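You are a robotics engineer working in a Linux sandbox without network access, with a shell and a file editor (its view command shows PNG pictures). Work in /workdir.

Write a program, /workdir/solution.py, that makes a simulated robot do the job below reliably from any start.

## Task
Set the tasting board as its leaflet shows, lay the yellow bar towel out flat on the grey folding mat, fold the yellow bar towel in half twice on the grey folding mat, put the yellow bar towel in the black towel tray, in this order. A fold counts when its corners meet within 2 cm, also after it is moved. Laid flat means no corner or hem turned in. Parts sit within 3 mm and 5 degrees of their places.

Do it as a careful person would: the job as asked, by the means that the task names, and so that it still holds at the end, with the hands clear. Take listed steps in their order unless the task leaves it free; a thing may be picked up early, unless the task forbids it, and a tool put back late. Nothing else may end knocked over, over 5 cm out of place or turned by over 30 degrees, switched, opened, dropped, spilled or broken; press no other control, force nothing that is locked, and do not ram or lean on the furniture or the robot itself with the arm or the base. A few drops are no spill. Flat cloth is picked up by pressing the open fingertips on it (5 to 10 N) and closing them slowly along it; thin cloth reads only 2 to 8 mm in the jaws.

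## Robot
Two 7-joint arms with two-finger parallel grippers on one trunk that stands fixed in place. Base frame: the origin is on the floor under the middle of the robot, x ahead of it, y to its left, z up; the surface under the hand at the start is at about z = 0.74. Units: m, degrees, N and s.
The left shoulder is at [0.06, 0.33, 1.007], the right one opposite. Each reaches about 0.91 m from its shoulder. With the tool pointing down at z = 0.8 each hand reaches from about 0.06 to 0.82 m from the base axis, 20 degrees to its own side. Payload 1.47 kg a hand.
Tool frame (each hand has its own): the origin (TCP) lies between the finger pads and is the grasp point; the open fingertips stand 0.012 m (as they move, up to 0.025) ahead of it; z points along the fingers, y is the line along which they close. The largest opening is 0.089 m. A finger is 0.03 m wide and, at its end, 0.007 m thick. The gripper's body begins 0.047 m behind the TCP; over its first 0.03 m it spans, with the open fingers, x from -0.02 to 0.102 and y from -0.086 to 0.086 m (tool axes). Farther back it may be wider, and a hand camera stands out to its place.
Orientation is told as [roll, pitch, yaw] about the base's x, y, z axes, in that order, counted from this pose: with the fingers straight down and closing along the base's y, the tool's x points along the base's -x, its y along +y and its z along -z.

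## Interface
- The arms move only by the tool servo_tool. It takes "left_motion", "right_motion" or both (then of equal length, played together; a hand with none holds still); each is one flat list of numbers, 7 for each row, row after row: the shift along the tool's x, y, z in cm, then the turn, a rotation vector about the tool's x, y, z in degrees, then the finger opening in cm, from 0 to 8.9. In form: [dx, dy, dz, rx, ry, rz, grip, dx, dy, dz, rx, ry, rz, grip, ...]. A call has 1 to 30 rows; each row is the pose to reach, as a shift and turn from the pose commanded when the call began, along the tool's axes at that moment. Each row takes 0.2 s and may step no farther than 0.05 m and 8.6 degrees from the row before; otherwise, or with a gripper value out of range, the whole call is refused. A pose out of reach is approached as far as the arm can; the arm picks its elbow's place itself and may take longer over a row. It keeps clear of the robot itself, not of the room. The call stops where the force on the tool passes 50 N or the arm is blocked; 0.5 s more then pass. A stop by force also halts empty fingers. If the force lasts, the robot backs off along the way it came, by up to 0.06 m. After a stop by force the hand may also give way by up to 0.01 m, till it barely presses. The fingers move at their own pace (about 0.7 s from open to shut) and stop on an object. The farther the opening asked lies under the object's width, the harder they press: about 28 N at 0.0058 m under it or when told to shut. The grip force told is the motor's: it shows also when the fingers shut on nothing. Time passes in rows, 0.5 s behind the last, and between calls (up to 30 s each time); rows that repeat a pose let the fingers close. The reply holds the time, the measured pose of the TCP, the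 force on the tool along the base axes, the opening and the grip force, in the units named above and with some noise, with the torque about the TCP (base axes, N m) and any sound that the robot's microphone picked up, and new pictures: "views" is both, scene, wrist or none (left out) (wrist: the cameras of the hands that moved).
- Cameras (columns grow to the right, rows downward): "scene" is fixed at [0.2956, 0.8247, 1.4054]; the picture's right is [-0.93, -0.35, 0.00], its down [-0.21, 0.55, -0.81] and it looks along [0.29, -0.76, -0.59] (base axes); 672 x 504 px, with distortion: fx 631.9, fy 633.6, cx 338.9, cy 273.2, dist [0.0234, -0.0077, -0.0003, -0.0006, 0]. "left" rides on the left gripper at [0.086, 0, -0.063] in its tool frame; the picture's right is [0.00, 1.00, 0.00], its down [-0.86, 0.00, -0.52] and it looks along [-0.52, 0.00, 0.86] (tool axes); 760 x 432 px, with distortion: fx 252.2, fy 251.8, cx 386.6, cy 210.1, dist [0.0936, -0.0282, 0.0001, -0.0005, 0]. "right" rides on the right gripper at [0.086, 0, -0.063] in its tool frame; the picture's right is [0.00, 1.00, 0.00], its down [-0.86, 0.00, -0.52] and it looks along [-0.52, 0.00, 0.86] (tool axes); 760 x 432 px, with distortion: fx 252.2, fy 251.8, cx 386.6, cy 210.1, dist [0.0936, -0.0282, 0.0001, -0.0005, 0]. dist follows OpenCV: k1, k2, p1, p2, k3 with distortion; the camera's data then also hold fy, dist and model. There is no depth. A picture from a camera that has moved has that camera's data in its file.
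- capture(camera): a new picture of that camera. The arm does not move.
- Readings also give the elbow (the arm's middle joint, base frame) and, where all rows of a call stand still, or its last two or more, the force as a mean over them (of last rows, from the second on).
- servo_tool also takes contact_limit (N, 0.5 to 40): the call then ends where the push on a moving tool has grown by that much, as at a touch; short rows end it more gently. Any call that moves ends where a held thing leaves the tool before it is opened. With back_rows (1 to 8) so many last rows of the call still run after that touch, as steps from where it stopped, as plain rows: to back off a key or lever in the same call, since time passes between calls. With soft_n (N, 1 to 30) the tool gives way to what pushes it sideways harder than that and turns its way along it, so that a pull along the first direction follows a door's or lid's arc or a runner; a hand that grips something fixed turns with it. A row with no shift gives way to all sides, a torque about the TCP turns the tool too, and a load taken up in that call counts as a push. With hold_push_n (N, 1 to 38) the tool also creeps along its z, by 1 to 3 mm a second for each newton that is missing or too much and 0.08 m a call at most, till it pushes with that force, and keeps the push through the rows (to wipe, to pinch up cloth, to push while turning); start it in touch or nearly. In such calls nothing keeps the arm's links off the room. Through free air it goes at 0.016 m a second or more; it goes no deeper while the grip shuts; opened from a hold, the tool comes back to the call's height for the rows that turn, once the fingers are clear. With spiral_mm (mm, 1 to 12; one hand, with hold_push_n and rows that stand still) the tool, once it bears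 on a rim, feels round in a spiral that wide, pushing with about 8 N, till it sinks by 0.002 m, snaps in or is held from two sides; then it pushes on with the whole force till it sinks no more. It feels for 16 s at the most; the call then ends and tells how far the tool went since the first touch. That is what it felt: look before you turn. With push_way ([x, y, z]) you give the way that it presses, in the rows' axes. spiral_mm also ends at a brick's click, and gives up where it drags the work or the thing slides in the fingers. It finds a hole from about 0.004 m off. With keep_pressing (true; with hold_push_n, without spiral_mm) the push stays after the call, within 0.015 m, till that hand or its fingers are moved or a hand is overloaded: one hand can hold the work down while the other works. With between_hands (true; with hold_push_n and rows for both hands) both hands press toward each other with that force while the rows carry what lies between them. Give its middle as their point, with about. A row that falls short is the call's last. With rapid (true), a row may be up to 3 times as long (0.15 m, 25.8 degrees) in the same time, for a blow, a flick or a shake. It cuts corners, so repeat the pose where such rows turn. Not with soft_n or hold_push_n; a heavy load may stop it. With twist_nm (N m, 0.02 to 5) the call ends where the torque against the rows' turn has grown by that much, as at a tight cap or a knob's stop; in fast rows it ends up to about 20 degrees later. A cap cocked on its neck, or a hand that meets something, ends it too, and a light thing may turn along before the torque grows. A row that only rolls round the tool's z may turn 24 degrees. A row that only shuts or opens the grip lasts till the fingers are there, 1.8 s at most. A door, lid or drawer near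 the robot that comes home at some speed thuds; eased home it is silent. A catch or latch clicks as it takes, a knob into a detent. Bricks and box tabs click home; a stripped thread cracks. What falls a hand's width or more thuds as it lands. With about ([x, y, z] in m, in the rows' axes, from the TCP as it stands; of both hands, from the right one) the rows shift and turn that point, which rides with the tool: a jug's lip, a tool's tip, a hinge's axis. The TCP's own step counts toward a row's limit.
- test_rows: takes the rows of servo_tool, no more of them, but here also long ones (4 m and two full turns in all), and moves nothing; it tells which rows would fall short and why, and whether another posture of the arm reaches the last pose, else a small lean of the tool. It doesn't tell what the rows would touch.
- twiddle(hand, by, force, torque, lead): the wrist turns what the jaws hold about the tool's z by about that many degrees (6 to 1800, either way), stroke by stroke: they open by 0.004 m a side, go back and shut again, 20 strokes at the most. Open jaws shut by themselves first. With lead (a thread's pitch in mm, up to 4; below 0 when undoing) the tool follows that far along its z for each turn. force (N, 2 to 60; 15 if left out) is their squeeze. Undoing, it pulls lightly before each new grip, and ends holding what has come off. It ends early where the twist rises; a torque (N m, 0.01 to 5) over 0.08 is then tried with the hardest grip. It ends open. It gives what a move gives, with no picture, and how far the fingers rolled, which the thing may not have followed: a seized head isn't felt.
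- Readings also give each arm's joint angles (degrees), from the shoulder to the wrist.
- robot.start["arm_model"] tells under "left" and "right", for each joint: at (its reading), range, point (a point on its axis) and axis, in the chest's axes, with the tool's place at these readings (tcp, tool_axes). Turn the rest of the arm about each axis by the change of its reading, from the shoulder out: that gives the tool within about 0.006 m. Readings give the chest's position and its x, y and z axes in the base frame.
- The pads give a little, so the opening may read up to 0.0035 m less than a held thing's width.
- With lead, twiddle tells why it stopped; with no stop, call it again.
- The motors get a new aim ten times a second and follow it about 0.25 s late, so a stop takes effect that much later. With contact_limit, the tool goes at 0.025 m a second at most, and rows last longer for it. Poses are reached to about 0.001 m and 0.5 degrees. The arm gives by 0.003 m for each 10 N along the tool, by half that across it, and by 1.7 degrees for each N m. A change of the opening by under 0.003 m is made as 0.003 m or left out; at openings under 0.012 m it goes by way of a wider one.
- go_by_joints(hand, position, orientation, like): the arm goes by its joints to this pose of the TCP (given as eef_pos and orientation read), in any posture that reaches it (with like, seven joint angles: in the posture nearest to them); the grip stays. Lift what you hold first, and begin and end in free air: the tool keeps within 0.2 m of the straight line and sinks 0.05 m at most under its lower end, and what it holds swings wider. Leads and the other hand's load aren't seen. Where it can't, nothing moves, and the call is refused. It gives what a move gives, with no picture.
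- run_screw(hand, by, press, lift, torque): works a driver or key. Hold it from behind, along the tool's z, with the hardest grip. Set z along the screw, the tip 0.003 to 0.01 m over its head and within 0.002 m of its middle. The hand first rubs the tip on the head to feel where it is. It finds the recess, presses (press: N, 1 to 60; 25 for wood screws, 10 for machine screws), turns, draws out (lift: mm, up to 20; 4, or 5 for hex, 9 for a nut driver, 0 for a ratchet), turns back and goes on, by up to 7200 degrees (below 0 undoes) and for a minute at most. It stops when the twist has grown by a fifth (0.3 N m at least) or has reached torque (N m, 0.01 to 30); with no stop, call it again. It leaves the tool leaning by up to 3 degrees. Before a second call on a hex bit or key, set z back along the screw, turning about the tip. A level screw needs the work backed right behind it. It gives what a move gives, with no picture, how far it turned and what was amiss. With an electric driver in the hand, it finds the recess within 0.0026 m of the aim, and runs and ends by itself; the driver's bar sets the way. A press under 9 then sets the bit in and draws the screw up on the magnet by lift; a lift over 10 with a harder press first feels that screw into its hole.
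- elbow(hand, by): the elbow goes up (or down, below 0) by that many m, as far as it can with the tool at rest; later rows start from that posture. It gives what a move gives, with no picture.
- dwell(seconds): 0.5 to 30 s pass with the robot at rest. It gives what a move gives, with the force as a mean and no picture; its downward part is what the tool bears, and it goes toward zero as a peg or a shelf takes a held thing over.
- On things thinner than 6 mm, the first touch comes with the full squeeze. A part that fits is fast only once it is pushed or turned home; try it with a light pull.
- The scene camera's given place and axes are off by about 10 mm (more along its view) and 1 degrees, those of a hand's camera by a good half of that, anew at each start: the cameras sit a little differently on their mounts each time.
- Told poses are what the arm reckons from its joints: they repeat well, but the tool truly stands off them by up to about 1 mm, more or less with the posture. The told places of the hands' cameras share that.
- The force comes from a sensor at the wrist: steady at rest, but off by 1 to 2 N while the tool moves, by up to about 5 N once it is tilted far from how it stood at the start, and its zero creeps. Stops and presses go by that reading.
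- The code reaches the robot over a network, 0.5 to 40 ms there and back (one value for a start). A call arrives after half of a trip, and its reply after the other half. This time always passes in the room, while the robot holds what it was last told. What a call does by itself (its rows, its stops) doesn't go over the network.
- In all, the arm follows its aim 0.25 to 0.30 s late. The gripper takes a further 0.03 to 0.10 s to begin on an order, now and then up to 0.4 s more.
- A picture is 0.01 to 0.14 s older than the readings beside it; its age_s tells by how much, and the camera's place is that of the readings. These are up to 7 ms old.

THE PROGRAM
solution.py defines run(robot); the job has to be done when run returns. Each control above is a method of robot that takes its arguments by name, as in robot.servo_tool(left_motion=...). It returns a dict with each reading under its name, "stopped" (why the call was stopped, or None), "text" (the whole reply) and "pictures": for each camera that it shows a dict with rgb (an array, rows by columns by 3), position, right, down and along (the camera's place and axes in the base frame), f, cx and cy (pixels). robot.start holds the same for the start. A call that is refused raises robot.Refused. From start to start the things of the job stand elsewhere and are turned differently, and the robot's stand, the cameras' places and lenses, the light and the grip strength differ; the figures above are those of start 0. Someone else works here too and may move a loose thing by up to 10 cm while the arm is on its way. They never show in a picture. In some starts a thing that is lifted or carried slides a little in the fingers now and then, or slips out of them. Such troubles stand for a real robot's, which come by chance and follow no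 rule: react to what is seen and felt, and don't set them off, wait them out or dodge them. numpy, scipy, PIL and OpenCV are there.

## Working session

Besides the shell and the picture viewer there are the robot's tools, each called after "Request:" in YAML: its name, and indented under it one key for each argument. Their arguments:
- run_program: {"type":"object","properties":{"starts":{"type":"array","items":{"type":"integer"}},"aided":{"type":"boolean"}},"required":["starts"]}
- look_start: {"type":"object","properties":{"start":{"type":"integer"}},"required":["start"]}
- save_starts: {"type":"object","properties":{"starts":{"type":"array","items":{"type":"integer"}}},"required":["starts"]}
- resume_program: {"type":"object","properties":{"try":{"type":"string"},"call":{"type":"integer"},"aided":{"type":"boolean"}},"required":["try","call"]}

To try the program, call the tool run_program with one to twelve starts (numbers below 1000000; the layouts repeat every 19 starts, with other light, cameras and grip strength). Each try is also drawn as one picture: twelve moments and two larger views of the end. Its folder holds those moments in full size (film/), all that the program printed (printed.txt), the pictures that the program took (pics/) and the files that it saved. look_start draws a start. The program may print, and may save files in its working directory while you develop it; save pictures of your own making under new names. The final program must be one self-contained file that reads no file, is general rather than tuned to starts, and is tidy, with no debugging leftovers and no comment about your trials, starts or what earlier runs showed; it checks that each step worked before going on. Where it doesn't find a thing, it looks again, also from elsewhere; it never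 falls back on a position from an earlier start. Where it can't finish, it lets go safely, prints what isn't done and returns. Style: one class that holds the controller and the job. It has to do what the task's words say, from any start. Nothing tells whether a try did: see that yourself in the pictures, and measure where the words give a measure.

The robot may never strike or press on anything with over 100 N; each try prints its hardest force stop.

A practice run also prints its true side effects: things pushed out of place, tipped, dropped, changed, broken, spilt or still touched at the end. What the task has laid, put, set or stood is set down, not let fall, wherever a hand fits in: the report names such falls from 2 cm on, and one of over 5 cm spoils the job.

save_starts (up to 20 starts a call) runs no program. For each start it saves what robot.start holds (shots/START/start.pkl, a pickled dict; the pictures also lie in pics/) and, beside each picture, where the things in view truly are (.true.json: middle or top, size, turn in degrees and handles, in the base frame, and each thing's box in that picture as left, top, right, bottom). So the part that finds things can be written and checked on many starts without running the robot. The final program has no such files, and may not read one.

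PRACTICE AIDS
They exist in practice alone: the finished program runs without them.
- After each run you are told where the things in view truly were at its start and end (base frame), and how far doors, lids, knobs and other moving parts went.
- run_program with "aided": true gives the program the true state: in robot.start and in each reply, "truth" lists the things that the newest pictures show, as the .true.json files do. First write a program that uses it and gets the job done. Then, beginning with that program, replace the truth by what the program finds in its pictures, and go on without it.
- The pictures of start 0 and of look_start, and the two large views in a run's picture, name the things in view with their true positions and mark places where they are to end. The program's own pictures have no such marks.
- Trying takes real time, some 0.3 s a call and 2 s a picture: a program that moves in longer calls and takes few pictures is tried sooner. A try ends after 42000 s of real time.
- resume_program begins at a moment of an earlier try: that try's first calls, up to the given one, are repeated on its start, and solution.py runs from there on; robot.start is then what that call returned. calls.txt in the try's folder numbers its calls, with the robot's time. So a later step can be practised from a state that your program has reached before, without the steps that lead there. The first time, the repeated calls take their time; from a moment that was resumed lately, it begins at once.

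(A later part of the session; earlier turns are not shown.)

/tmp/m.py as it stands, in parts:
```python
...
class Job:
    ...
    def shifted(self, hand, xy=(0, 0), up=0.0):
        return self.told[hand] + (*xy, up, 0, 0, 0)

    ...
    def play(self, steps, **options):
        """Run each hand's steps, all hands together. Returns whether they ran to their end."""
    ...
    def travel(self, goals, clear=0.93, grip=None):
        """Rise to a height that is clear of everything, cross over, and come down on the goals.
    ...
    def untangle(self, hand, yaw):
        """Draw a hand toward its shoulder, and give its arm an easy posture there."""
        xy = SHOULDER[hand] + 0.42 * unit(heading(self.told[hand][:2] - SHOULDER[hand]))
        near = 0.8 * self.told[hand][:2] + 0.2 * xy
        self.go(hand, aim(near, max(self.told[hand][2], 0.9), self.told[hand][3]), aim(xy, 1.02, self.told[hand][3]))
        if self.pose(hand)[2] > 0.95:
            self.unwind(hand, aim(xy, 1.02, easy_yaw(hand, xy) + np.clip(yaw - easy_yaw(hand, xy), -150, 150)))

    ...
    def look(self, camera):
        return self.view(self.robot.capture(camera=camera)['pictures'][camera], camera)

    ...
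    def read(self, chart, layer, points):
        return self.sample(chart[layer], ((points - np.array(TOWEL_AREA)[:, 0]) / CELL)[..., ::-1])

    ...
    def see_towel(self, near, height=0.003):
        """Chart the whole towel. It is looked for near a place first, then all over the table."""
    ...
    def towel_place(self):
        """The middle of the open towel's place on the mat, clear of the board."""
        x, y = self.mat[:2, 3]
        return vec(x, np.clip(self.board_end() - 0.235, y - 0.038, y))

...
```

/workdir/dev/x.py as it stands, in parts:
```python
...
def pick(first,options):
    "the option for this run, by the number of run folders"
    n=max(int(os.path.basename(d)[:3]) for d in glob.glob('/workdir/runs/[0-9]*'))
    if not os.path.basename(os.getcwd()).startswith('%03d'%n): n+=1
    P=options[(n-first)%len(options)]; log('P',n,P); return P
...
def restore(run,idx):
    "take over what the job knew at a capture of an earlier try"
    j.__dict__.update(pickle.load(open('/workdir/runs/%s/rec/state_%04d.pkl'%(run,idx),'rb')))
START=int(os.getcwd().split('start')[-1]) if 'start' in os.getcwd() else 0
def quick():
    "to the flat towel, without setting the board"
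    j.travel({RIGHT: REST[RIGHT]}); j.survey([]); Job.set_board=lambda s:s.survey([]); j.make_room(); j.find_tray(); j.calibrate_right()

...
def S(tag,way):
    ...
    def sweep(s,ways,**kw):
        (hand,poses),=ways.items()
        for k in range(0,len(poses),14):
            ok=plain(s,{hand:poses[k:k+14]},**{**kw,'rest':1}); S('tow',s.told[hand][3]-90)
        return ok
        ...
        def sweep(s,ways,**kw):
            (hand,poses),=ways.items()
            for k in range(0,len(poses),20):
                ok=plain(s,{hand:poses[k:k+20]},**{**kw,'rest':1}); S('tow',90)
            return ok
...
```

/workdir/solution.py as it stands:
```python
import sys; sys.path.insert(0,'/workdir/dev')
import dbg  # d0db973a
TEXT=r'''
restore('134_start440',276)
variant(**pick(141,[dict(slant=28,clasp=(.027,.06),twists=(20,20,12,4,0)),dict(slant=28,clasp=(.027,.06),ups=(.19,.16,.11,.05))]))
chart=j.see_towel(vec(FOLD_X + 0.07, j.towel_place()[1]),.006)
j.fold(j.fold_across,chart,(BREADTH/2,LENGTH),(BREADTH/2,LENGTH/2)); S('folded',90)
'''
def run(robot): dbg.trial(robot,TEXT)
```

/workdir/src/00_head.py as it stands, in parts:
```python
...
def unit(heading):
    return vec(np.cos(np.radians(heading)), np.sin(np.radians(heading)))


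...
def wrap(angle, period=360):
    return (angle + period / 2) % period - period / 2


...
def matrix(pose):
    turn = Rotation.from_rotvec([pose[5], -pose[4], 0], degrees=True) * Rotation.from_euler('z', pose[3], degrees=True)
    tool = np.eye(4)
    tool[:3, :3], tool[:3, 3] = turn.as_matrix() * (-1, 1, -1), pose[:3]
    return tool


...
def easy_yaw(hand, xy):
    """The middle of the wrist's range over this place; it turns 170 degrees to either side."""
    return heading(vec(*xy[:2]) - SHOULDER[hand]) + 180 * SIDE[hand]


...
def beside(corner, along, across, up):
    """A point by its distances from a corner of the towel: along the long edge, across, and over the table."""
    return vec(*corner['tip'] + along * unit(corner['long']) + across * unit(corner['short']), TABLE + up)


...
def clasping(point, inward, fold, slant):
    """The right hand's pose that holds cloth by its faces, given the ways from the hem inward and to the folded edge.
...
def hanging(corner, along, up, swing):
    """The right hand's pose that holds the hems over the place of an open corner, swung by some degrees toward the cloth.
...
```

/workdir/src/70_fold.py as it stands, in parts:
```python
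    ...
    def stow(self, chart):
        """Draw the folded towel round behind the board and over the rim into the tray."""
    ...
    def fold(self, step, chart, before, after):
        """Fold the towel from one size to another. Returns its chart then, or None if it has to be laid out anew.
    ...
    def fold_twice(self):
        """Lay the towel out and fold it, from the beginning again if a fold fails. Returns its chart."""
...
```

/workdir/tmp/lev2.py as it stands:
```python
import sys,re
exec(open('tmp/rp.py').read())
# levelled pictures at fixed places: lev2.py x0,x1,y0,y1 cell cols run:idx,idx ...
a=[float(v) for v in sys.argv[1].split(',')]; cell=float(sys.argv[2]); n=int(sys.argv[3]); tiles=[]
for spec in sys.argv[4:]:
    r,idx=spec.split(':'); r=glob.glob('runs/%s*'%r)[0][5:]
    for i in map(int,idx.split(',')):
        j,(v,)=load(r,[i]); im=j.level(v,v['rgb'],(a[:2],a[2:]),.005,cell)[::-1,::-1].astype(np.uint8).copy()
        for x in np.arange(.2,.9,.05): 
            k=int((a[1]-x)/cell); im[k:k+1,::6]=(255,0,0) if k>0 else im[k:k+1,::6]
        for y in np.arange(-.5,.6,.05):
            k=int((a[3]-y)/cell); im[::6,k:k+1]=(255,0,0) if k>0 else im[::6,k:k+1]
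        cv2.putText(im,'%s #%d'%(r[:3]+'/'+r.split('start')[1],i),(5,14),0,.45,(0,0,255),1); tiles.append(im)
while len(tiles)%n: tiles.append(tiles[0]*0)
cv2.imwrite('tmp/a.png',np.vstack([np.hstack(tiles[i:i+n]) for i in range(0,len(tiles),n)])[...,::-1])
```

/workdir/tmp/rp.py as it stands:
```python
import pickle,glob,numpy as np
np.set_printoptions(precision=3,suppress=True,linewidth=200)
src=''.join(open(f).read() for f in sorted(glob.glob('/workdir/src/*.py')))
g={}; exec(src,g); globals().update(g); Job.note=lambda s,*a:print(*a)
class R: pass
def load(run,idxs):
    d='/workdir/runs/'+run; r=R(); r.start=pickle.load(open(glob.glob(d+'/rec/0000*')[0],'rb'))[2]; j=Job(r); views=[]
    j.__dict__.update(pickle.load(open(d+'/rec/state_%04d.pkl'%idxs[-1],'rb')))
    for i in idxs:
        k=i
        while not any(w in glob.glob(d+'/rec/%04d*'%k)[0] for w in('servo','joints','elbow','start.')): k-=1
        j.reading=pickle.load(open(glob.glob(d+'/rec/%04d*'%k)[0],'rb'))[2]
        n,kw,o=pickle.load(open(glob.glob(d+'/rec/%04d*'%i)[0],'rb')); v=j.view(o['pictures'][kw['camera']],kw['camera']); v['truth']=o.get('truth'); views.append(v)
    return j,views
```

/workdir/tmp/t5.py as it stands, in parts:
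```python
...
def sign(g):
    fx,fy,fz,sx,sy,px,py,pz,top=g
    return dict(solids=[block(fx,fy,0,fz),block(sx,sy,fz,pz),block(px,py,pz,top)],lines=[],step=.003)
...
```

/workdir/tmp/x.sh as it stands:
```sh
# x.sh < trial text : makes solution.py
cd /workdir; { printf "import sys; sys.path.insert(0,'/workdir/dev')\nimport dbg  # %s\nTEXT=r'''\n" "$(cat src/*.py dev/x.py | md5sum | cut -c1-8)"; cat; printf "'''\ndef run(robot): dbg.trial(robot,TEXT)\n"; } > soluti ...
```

View /workdir/tmp/a.png

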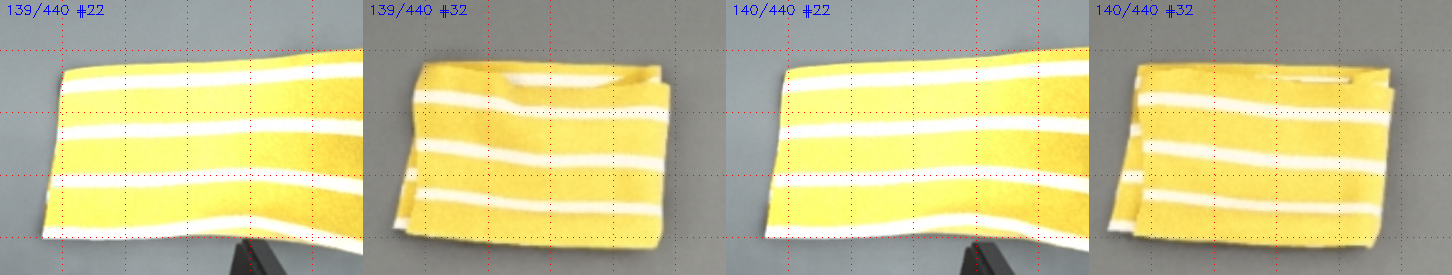

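```bash
cd /workdir && cat >> dev/x.py <<'E'
def variant(slant,clasp,ups=(.18,.13,.08,.04),twists=(0,0,0,0,0),alongs=(.176,.116,.066,.022),swings=(-15,-15,7.5,30),draw_slant=None):
    global SLANT,CLASP
    SLANT,CLASP=draw_slant or slant,clasp
    def lay_end(self, corner):
        global SLANT
        SLANT=slant
        tw=lambda t:{**corner,'short':corner['short']-t}
        self.sweep({RIGHT: [hanging(tw(t), CLASP[0] + along, up, swing) for along, up, swing,t in zip(alongs,ups,swings,twists)]},pace=0.015, rest=2)
        down = hanging(tw(twists[4]), CLASP[0] - 0.002, 0.02, 30)
        if not self.sweep({RIGHT: [down]}, pace=0.008, rest=2):
            raise Mishap('the towel has slipped out')
        SLANT=draw_slant or slant
        if PEEK: self.travel({LEFT: aim(corner['tip'] + (-0.2, -.06), 0.95, 180, (35, 0))}, grip=OPEN); self.look(LEFT); self.travel({LEFT:REST[LEFT]})
        out, way = vec(*-unit(corner['long']), 0), matrix(down)[:3, 1]
        way *= np.sign(way @ out)
        stroke = (0, 0), (0.013, 0.01), (0.02, 0.02), (0.02, 0.03), (0.02, 0.04), (0.02, 0.05)
        self.play({RIGHT: [(down + (*out * shift - way * width / 2, 0, 0, 0), width) for width, shift in stroke]})
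        self.go(RIGHT, self.shifted(RIGHT, 0.02 * out[:2], 0.08), pace=0.015)
        self.go(RIGHT, self.shifted(RIGHT, up=0.1))
        self.untangle(RIGHT, -180)
    Job.lay_end=lay_end
PEEK=False
E
sh tmp/x.sh <<'E'
restore('134_start440',276)
variant(**pick(141,[dict(slant=28,clasp=(.027,.06),twists=(20,20,12,4,0)),dict(slant=28,clasp=(.027,.06),ups=(.19,.16,.11,.05))]))
chart=j.see_towel(vec(FOLD_X + 0.07, j.towel_place()[1]),.006)
j.fold(j.fold_across,chart,(BREADTH/2,LENGTH),(BREADTH/2,LENGTH/2)); S('folded',90)
E
```

```text
(no output)
```

Request:
resume_program:
  try: "134_start440"
  call: 276
  aided: true

```text
start 440: the program ran to its end; ended at 571 s after 33 calls; force stops 0; side effects: none; picture: runs/141_start440/film.png
truly, at the start (base frame, m): tasting board middle [0.471, 0.235, 0.752], turned -89.0 degrees; orange tasting cup middle [0.348, 0.096, 0.766], turned -114.0 degrees; orange name sign middle [0.29, 0.218, 0.78], turned -66.0 degrees; green tasting cup middle [0.356, 0.356, 0.766], turned -153.0 degrees; green name sign middle [0.263, 0.101, 0.78], turned -81.0 degrees; purple tasting cup middle [0.363, 0.274, 0.766], turned 71.0 degrees; purple name sign middle [0.356, 0.208, 0.78], turned -173.0 degrees; cocoa shaker middle [0.347, 0.162, 0.769], turned -97.0 degrees; yellow bar towel middle [0.669, -0.117, 0.744], its own corners [[0.645, 0.074, 0.741], [0.698, -0.072, 0.743], [0.678, -0.202, 0.743], [0.635, 0.007, 0.742]], 43% lying open; grey folding mat top [0.42, -0.2, 0.74], turned 90.0 degrees; black towel tray inside top [0.67, 0.255, 0.744], turned 90.0 degrees; black towel tray middle [0.67, 0.255, 0.752], turned -90.0 degrees
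truly, at the end (base frame, m): tasting board middle [0.471, 0.235, 0.752], turned -89.0 degrees; orange tasting cup middle [0.45, 0.324, 0.778], turned -162.0 degrees; orange name sign middle [0.504, 0.324, 0.789], turned -88.0 degrees; green tasting cup middle [0.451, 0.258, 0.778], turned 159.0 degrees; green name sign middle [0.507, 0.259, 0.789], turned -88.0 degrees; purple tasting cup middle [0.454, 0.192, 0.778], turned -8.0 degrees; purple name sign middle [0.509, 0.193, 0.789], turned 91.0 degrees; cocoa shaker middle [0.501, 0.13, 0.781], turned -156.0 degrees; yellow bar towel middle [0.426, -0.19, 0.746], its own corners [[0.481, -0.089, 0.747], [0.483, -0.092, 0.747], [0.487, -0.092, 0.745], [0.487, -0.095, 0.741]], 26% lying open; grey folding mat top [0.42, -0.2, 0.74], turned 90.0 degrees; black towel tray inside top [0.67, 0.255, 0.744], turned 90.0 degrees
```

Request:
resume_program:
  try: "134_start440"
  call: 276
  aided: true

```text
start 440: the program ran to its end; ended at 570 s after 33 calls; force stops 0; side effects: none; picture: runs/142_start440/film.png
truly, at the start (base frame, m): tasting board middle [0.471, 0.235, 0.752], turned -89.0 degrees; orange tasting cup middle [0.348, 0.096, 0.766], turned -114.0 degrees; orange name sign middle [0.29, 0.218, 0.78], turned -66.0 degrees; green tasting cup middle [0.356, 0.356, 0.766], turned -153.0 degrees; green name sign middle [0.263, 0.101, 0.78], turned -81.0 degrees; purple tasting cup middle [0.363, 0.274, 0.766], turned 71.0 degrees; purple name sign middle [0.356, 0.208, 0.78], turned -173.0 degrees; cocoa shaker middle [0.347, 0.162, 0.769], turned -97.0 degrees; yellow bar towel middle [0.669, -0.117, 0.744], its own corners [[0.645, 0.074, 0.741], [0.698, -0.072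, 0.743], [0.678, -0.202, 0.743], [0.635, 0.007, 0.742]], 43% lying open; grey folding mat top [0.42, -0.2, 0.74], turned 90.0 degrees; black towel tray inside top [0.67, 0.255, 0.744], turned 90.0 degrees; black towel tray middle [0.67, 0.255, 0.752], turned -90.0 degrees
truly, at the end (base frame, m): tasting board middle [0.471, 0.235, 0.752], turned -89.0 degrees; orange tasting cup middle [0.45, 0.324, 0.778], turned -162.0 degrees; orange name sign middle [0.504, 0.324, 0.789], turned -88.0 degrees; green tasting cup middle [0.451, 0.258, 0.778], turned 159.0 degrees; green name sign middle [0.507, 0.259, 0.789], turned -88.0 degrees; purple tasting cup middle [0.454, 0.192, 0.778], turned -8.0 degrees; purple name sign middle [0.509, 0.193, 0.789], turned 91.0 degrees; cocoa shaker middle [0.501, 0.13, 0.781], turned -156.0 degrees; yellow bar towel middle [0.423, -0.189, 0.747], its own corners [[0.47, -0.085, 0.747], [0.422, -0.111, 0.744], [0.486, -0.095, 0.749], [0.486, -0.097, 0.741]], 27% lying open; grey folding mat top [0.42, -0.2, 0.74], turned 90.0 degrees; black towel tray inside top [0.67, 0.255, 0.744], turned 90.0 degrees
```

```bash
cd /workdir && grep -h "^P\|FOLD\| S \|goal\|mishap\|Error" runs/14[12]_*/log.txt | cut -c1-140; python tmp/lev2.py .32,.54,-.34,-.05 .0008 4 141:22,32 142:22,32
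```

```text
P 141 {'slant': 28, 'clasp': (0.027, 0.06), 'twists': (20, 20, 12, 4, 0)}
  t544 goal [486.681 -97.055] 174.9
  t570 FOLD [-6.758 -4.436  4.644  0.458  9.363]
#33 S folded [485 -92 745] al [ 3  0  0 -3] lat [ 4  2 -2 -2] z [7 7 5 1] max 10 w 88.8 88.8 F [-0.7  0.7  0.6] tray [0, 0]
P 142 {'slant': 28, 'clasp': (0.027, 0.06), 'ups': (0.19, 0.16, 0.11, 0.05)}
  t543 goal [485.081 -97.055] 173.623
  t570 FOLD [ -2.267 -15.708   2.267  -2.553  14.024]
#33 S folded [466 -97 745] al [ 12 -14   2   0] lat [ -4  44 -20 -20] z [7 4 9 1] max 66 w 88.8 88.8 F [-0.7  0.5  0.6] tray [0, 0]
```

View /workdir/tmp/a.png

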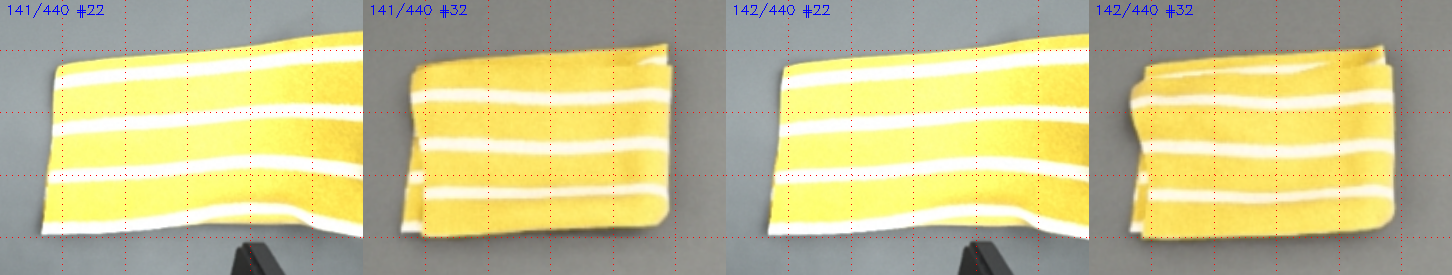

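```bash
cd /workdir && python - <<'E'
s=open('dev/x.py').read()
s=s.replace("""        self.sweep({RIGHT: [hanging(tw(t), CLASP[0] + along, up, swing) for along, up, swing,t in zip(alongs,ups,swings,twists)]},pace=0.015, rest=2)
""","""        knots=[hanging(tw(t), CLASP[0] + along, up, swing) for along, up, swing,t in zip(alongs,ups,swings,twists)]
        if PEEK:
            self.travel({LEFT: aim(corner['tip'] + (0.13, .03), 0.83, 180+215-180+0, 55*unit(215))}, grip=OPEN)
            for k in knots: self.sweep({RIGHT:[k]},pace=.015,rest=1); self.look(LEFT)
        else: self.sweep({RIGHT: knots},pace=0.015, rest=2)
""")
s=s.replace("""        if PEEK: self.travel({LEFT: aim(corner['tip'] + (-0.2, -.06), 0.95, 180, (35, 0))}, grip=OPEN); self.look(LEFT); self.travel({LEFT:REST[LEFT]})
""","""        if PEEK: self.look(LEFT)
""")
s=s.replace("""        self.go(RIGHT, self.shifted(RIGHT, 0.02 * out[:2], 0.08), pace=0.015)
        self.go(RIGHT, self.shifted(RIGHT, up=0.1))
""","""        if PEEK: self.look(LEFT)
        self.go(RIGHT, self.shifted(RIGHT, 0.02 * out[:2], 0.08), pace=0.015)
        self.go(RIGHT, self.shifted(RIGHT, up=0.1))
        if PEEK: self.look(LEFT); self.travel({LEFT:REST[LEFT]})
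""")
s=s.replace("aim(corner['tip'] + (0.13, .03), 0.83, 180+215-180+0, 55*unit(215))","aim(corner['tip'] + (0.13, .02), 0.86, 50, 25*unit(230))")
open('dev/x.py','w').write(s)
E
python - <<'E'
exec(open('/workdir/tmp/rp.py').read())
m=matrix(aim((.617,-.077),.86,50,25*unit(230))); print(m[:3,3]+m[:3,:3]@[.086,0,-.063], m[:3,:3]@[-.52,0,.86], easy_yaw(LEFT,(.617,-.077)))
m=matrix(aim((.617,-.077),.84,230,60*unit(230))); print(m[:3,3]+m[:3,:3]@[.086,0,-.063], m[:3,:3]@[-.52,0,.86])
E
```

```text
[ 0.584 -0.116  0.953] [ 0.069  0.083 -0.999] 143.84439370849122
[ 0.68  -0.002  0.797] [-0.646 -0.77   0.02 ]
```

```bash
cd /workdir && python - <<'E'
s=open('dev/x.py').read()
s=s.replace("aim(corner['tip'] + (0.13, .02), 0.86, 50, 25*unit(230))","aim(corner['tip'] + (0.16, .02), 0.88, 215, 40*unit(215))")
s=s.replace("self.sweep({RIGHT:[k]},pace=.015,rest=1); self.look(LEFT)","self.sweep({RIGHT:[k]},pace=.015,rest=1); self.look(LEFT); self.look(RIGHT)")
s=s.replace("        if PEEK: self.look(LEFT)\n","        if PEEK: self.look(LEFT); self.look(RIGHT)\n")
open('dev/x.py','w').write(s)
E
sh tmp/x.sh <<'E'
restore('134_start440',276)
PEEK=True
variant(slant=28,clasp=(.027,.06),twists=(20,20,12,4,0))
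chart=j.see_towel(vec(FOLD_X + 0.07, j.towel_place()[1]),.006)
j.fold(j.fold_across,chart,(BREADTH/2,LENGTH),(BREADTH/2,LENGTH/2)); S('folded',90)
E
```

```text
(no output)
```

Request:
resume_program:
  try: "134_start440"
  call: 276
  aided: true

```text
start 440: the program ran to its end; ended at 592 s after 55 calls; force stops 0; side effects: none; picture: runs/143_start440/film.png
truly, at the start (base frame, m): tasting board middle [0.471, 0.235, 0.752], turned -89.0 degrees; orange tasting cup middle [0.348, 0.096, 0.766], turned -114.0 degrees; orange name sign middle [0.29, 0.218, 0.78], turned -66.0 degrees; green tasting cup middle [0.356, 0.356, 0.766], turned -153.0 degrees; green name sign middle [0.263, 0.101, 0.78], turned -81.0 degrees; purple tasting cup middle [0.363, 0.274, 0.766], turned 71.0 degrees; purple name sign middle [0.356, 0.208, 0.78], turned -173.0 degrees; cocoa shaker middle [0.347, 0.162, 0.769], turned -97.0 degrees; yellow bar towel middle [0.669, -0.117, 0.744], its own corners [[0.645, 0.074, 0.741], [0.698, -0.072, 0.743], [0.678, -0.202, 0.743], [0.635, 0.007, 0.742]], 43% lying open; grey folding mat top [0.42, -0.2, 0.74], turned 90.0 degrees; black towel tray inside top [0.67, 0.255, 0.744], turned 90.0 degrees; black towel tray middle [0.67, 0.255, 0.752], turned -90.0 degrees
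truly, at the end (base frame, m): tasting board middle [0.471, 0.235, 0.752], turned -89.0 degrees; orange tasting cup middle [0.45, 0.324, 0.778], turned -162.0 degrees; orange name sign middle [0.504, 0.324, 0.789], turned -88.0 degrees; green tasting cup middle [0.451, 0.258, 0.778], turned 159.0 degrees; green name sign middle [0.507, 0.259, 0.789], turned -88.0 degrees; purple tasting cup middle [0.454, 0.192, 0.778], turned -8.0 degrees; purple name sign middle [0.509, 0.193, 0.789], turned 91.0 degrees; cocoa shaker middle [0.501, 0.13, 0.781], turned -156.0 degrees; yellow bar towel middle [0.425, -0.19, 0.746], its own corners [[0.479, -0.093, 0.758], [0.472, -0.096, 0.746], [0.487, -0.093, 0.748], [0.487, -0.095, 0.741]], 26% lying open; grey folding mat top [0.42, -0.2, 0.74], turned 90.0 degrees; black towel tray inside top [0.67, 0.255, 0.744], turned 90.0 degrees
```

```bash
cd /workdir && cut -c1-110 runs/143_*/log.txt | tail -19; cat tmp/pics.py
```

```text
  t544 goal [486.681 -97.055] 174.9
#24 !! ['left hand out of reach, approached as far as the arm can: row 16 (row 16: the arm is stretched; short
#27 !! ['left hand out of reach, approached as far as the arm can: row 8 (row 8: the arm is stretched; short b
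#29 look left [[457,-319,940],[476,-280,930],[485,-96,753],[485,-97,741]] top 941 open 0.29 d 44 12 299 255 29
#30 look right [[457,-318,940],[476,-280,930],[485,-96,753],[485,-97,741]] top 941 open 0.29 d 43 12 298 255 2
#32 look left [[461,-256,891],[477,-220,880],[485,-96,753],[485,-97,741]] top 892 open 0.28 d 40 12 219 177 21
#33 look right [[460,-257,891],[477,-220,880],[485,-96,753],[485,-97,741]] top 892 open 0.28 d 42 12 220 177 2
#35 look left [[478,-175,843],[464,-153,817],[485,-96,753],[485,-97,741]] top 845 open 0.29 d 36 12 128 88 119
#36 look right [[478,-176,844],[465,-153,817],[485,-96,753],[485,-97,741]] top 845 open 0.29 d 37 12 129 88 12
#38 look left [[479,-119,792],[464,-115,767],[485,-96,753],[486,-97,741]] top 802 open 0.28 d 29 12 55 31 45 3
#39 look right [[479,-118,792],[464,-115,767],[485,-96,753],[486,-97,741]] top 802 open 0.28 d 29 12 55 31 45 
#41 look left [[478,-97,773],[471,-97,748],[486,-95,753],[486,-96,741]] top 782 open 0.26 d 25 12 33 15 21 16
#42 look right [[478,-97,773],[471,-97,748],[486,-95,753],[486,-96,741]] top 782 open 0.26 d 25 12 33 15 21 16
#44 look left [[479,-93,758],[472,-96,746],[487,-93,748],[487,-95,741]] top 772 open 0.26 d 14 7 18 15 12 15
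#45 look right [[479,-93,758],[472,-96,746],[487,-93,748],[487,-95,741]] top 772 open 0.26 d 14 7 18 15 12 15
#48 look left [[479,-93,758],[472,-96,746],[487,-93,748],[487,-95,741]] top 772 open 0.26 d 14 7 18 15 12 15
#54 look right [[479,-93,758],[472,-96,746],[487,-93,748],[487,-95,741]] top 772 open 0.26 d 14 7 18 15 12 15
  t592 FOLD [-5.687 -5.467  3.739  0.444  9.29 ]
#55 S folded [481 -94 748] al [ 1 -2  1 -1] lat [ 2  9 -6 -6] z [18  6  8  1] max 18 w 88.8 88.8 F [-0.5  0.6 
import sys,glob,pickle,cv2,numpy as np
# pics.py out cols scale crop|- dir:idx,idx ...
out,cols,sc,crop=sys.argv[1],int(sys.argv[2]),float(sys.argv[3]),sys.argv[4]; ims=[]
for a in sys.argv[5:]:
    d,ix=a.split(':')
    for i in ix.split(','):
        n,kw,o=pickle.load(open(glob.glob('/workdir/runs/%s/rec/%04d*'%(d,int(i)))[0],'rb')); im=o['pictures'][kw['camera']]['rgb'][:,:,::-1]
        if crop!='-': c=list(map(int,crop.split(','))); im=im[c[1]:c[3],c[0]:c[2]]
        im=cv2.resize(im,None,fx=sc,fy=sc,interpolation=cv2.INTER_CUBIC if sc>1 else cv2.INTER_AREA); cv2.putText(im,d.split('t')[-1]+' #'+i,(4,16),0,.5,(0,0,255),1); ims.append(im)
H=max(i.shape[0] for i in ims);W=max(i.shape[1] for i in ims); o=np.zeros(((len(ims)+cols-1)//cols*H,cols*W,3),np.uint8)
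for k,i in enumerate(ims): o[k//cols*H:k//cols*H+i.shape[0],k%cols*W:k%cols*W+i.shape[1]]=i
cv2.imwrite(out,o)
```

```bash
cd /workdir && python tmp/pics.py tmp/a.png 3 0.75 120,20,680,432 143_start440:30,36,39,42,45,41
```

```text
(no output)
```

View /workdir/tmp/a.png

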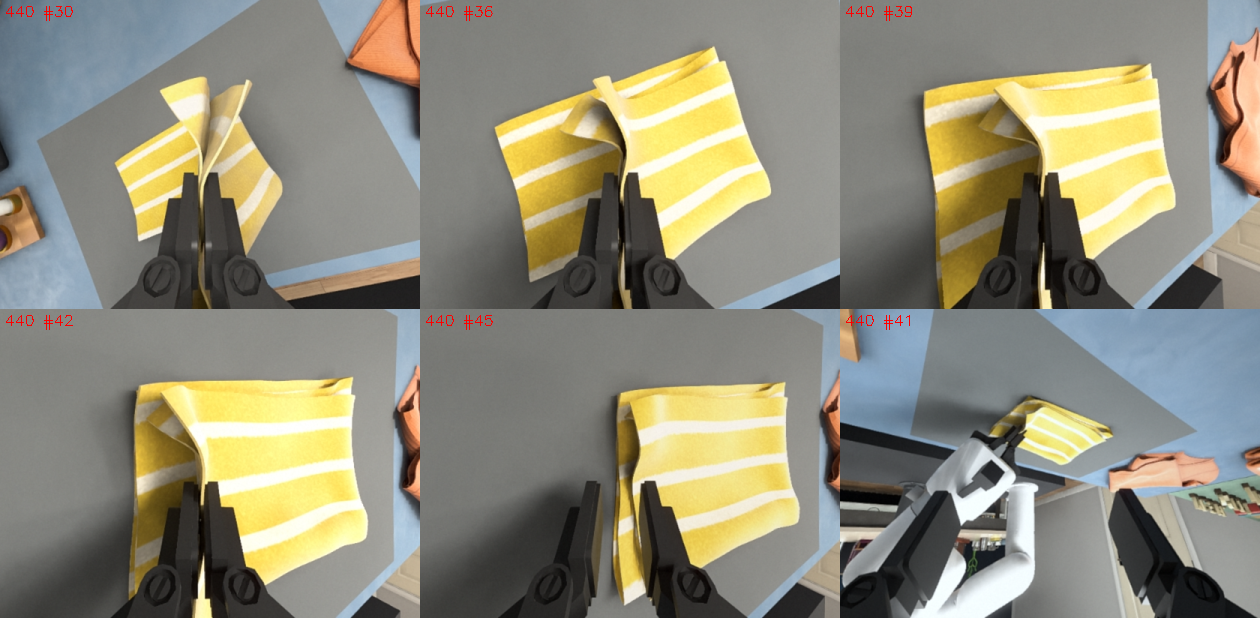

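```bash
cd /workdir && cat >> dev/x.py <<'E'
def hang2(corner,along,across,up,swing,twist,slant):
    cos,sin=unit(swing); short=corner['short']-twist; square=short+90*np.sign(wrap(corner['long']-short))
    return clasping(beside(corner,along,across,up),vec(*sin*unit(square),-cos),vec(*unit(short),0),slant)
def variant2(knots,draw_slant=28):
    "knots: along, across, up, swing, twist, slant; the last one is the pose that lets go"
    global SLANT
    SLANT=draw_slant
    def lay_end(self, corner):
        poses=[hang2(corner,*k) for k in knots]; down=poses[-1]
        self.sweep({RIGHT: poses[:-1]},pace=0.015, rest=2)
        if not self.sweep({RIGHT: [down]}, pace=0.008, rest=2):
            raise Mishap('the towel has slipped out')
        self.look(RIGHT)
        out, way = vec(*-unit(corner['long']), 0), matrix(down)[:3, 1]
        way *= np.sign(way @ out)
        stroke = (0, 0), (0.013, 0.01), (0.02, 0.02), (0.02, 0.03), (0.02, 0.04), (0.02, 0.05)
        self.play({RIGHT: [(down + (*out * shift - way * width / 2, 0, 0, 0), width) for width, shift in stroke]})
        self.go(RIGHT, self.shifted(RIGHT, 0.02 * out[:2], 0.08), pace=0.015)
        self.go(RIGHT, self.shifted(RIGHT, up=0.1))
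        self.untangle(RIGHT, -180)
    Job.lay_end=lay_end
def second():
    chart=j.see_towel(vec(FOLD_X + 0.07, j.towel_place()[1]),.006)
    chart=j.fold(j.fold_across,chart,(BREADTH/2,LENGTH),(BREADTH/2,LENGTH/2)); S('folded',90); return chart
E
sh tmp/x.sh <<'E'
restore('134_start440',276)
variant2(pick(144,[
 [(.18,.065,.18,-15,20,28),(.12,.065,.13,-15,20,28),(.075,.058,.08,7.5,14,28),(.03,.046,.048,25,6,28),(.025,.058,.02,30,3,28)],
 [(.18,.065,.18,-15,20,28),(.12,.065,.13,-15,20,28),(.07,.06,.085,0,16,32),(.018,.052,.05,15,10,35),(.024,.058,.02,30,8,32)]]))
second()
E
```

```text
(no output)
```

Request:
resume_program:
  try: "134_start440"
  call: 276
  aided: true

```text
start 440: the program ran to its end; ended at 571 s after 34 calls; force stops 0; side effects: none; picture: runs/144_start440/film.png
truly, at the start (base frame, m): tasting board middle [0.471, 0.235, 0.752], turned -89.0 degrees; orange tasting cup middle [0.348, 0.096, 0.766], turned -114.0 degrees; orange name sign middle [0.29, 0.218, 0.78], turned -66.0 degrees; green tasting cup middle [0.356, 0.356, 0.766], turned -153.0 degrees; green name sign middle [0.263, 0.101, 0.78], turned -81.0 degrees; purple tasting cup middle [0.363, 0.274, 0.766], turned 71.0 degrees; purple name sign middle [0.356, 0.208, 0.78], turned -173.0 degrees; cocoa shaker middle [0.347, 0.162, 0.769], turned -97.0 degrees; yellow bar towel middle [0.669, -0.117, 0.744], its own corners [[0.645, 0.074, 0.741], [0.698, -0.072, 0.743], [0.678, -0.202, 0.743], [0.635, 0.007, 0.742]], 43% lying open; grey folding mat top [0.42, -0.2, 0.74], turned 90.0 degrees; black towel tray inside top [0.67, 0.255, 0.744], turned 90.0 degrees; black towel tray middle [0.67, 0.255, 0.752], turned -90.0 degrees
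truly, at the end (base frame, m): tasting board middle [0.471, 0.235, 0.752], turned -89.0 degrees; orange tasting cup middle [0.45, 0.324, 0.778], turned -162.0 degrees; orange name sign middle [0.504, 0.324, 0.789], turned -88.0 degrees; green tasting cup middle [0.451, 0.258, 0.778], turned 159.0 degrees; green name sign middle [0.507, 0.259, 0.789], turned -88.0 degrees; purple tasting cup middle [0.454, 0.192, 0.778], turned -8.0 degrees; purple name sign middle [0.509, 0.193, 0.789], turned 91.0 degrees; cocoa shaker middle [0.501, 0.13, 0.781], turned -156.0 degrees; yellow bar towel middle [0.427, -0.189, 0.746], its own corners [[0.482, -0.086, 0.746], [0.483, -0.088, 0.743], [0.486, -0.094, 0.742], [0.485, -0.096, 0.741]], 26% lying open; grey folding mat top [0.42, -0.2, 0.74], turned 90.0 degrees; black towel tray inside top [0.67, 0.255, 0.744], turned 90.0 degrees
```

Request:
resume_program:
  try: "134_start440"
  call: 276
  aided: true

```text
start 440: the program ran to its end; ended at 571 s after 34 calls; force stops 0; side effects: none; picture: runs/145_start440/film.png
truly, at the start (base frame, m): tasting board middle [0.471, 0.235, 0.752], turned -89.0 degrees; orange tasting cup middle [0.348, 0.096, 0.766], turned -114.0 degrees; orange name sign middle [0.29, 0.218, 0.78], turned -66.0 degrees; green tasting cup middle [0.356, 0.356, 0.766], turned -153.0 degrees; green name sign middle [0.263, 0.101, 0.78], turned -81.0 degrees; purple tasting cup middle [0.363, 0.274, 0.766], turned 71.0 degrees; purple name sign middle [0.356, 0.208, 0.78], turned -173.0 degrees; cocoa shaker middle [0.347, 0.162, 0.769], turned -97.0 degrees; yellow bar towel middle [0.669, -0.117, 0.744], its own corners [[0.645, 0.074, 0.741], [0.698, -0.072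, 0.743], [0.678, -0.202, 0.743], [0.635, 0.007, 0.742]], 43% lying open; grey folding mat top [0.42, -0.2, 0.74], turned 90.0 degrees; black towel tray inside top [0.67, 0.255, 0.744], turned 90.0 degrees; black towel tray middle [0.67, 0.255, 0.752], turned -90.0 degrees
truly, at the end (base frame, m): tasting board middle [0.471, 0.235, 0.752], turned -89.0 degrees; orange tasting cup middle [0.45, 0.324, 0.778], turned -162.0 degrees; orange name sign middle [0.504, 0.324, 0.789], turned -88.0 degrees; green tasting cup middle [0.451, 0.258, 0.778], turned 159.0 degrees; green name sign middle [0.507, 0.259, 0.789], turned -88.0 degrees; purple tasting cup middle [0.454, 0.192, 0.778], turned -8.0 degrees; purple name sign middle [0.509, 0.193, 0.789], turned 91.0 degrees; cocoa shaker middle [0.501, 0.13, 0.781], turned -156.0 degrees; yellow bar towel middle [0.427, -0.181, 0.746], its own corners [[0.485, -0.075, 0.746], [0.485, -0.076, 0.741], [0.486, -0.091, 0.745], [0.485, -0.094, 0.741]], 26% lying open; grey folding mat top [0.42, -0.2, 0.74], turned 90.0 degrees; black towel tray inside top [0.67, 0.255, 0.744], turned 90.0 degrees
```

```bash
cd /workdir && grep -h "FOLD\| S \|goal\|mishap\|Error\|#26 look" runs/14[45]_*/log.txt | cut -c1-120; python tmp/lev2.py .32,.54,-.34,-.05 .0008 4 144:22,33 145:22,33
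```

```text
  t544 goal [486.681 -97.055] 174.9
#26 look right [[479,-96,774],[469,-95,752],[483,-96,753],[484,-97,741]] top 784 open 0.26 d 24 12 33 14 21 18
  t571 FOLD [-5.627 -2.331  1.762 -2.082  6.735]
#34 S folded [484 -91 743] al [ 5  3 -3 -5] lat [ 2  1 -2 -1] z [6 3 2 1] max 11 w 88.8 88.3 F [-0.6  0.6  0.6] tray [0,
  t543 goal [485.081 -93.455] 174.89
#26 look right [[481,-116,788],[468,-97,764],[483,-94,753],[483,-95,741]] top 788 open 0.25 d 33 12 51 18 41 27
  t570 FOLD [-6.609 -3.306  4.642 -4.809  6.686]
#34 S folded [485 -84 743] al [  9   8  -7 -10] lat [ 0  0 -1  0] z [6 1 5 1] max 19 w 88.8 88.8 F [-0.7  0.7  0.7] tray
```

View /workdir/tmp/a.png

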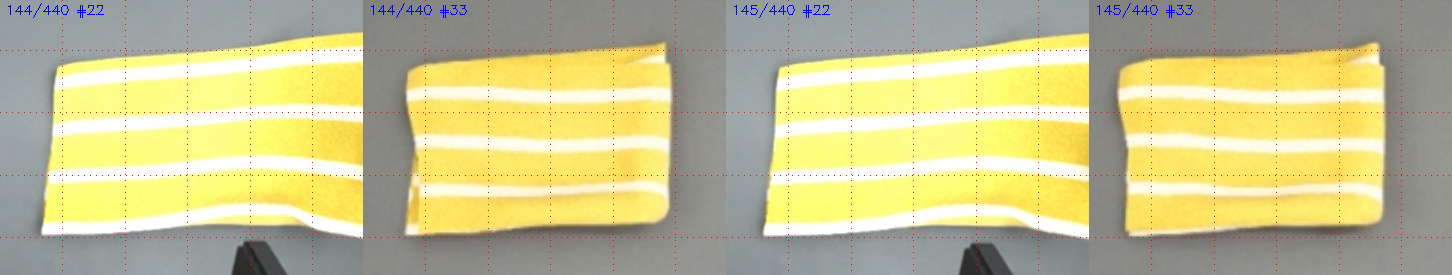

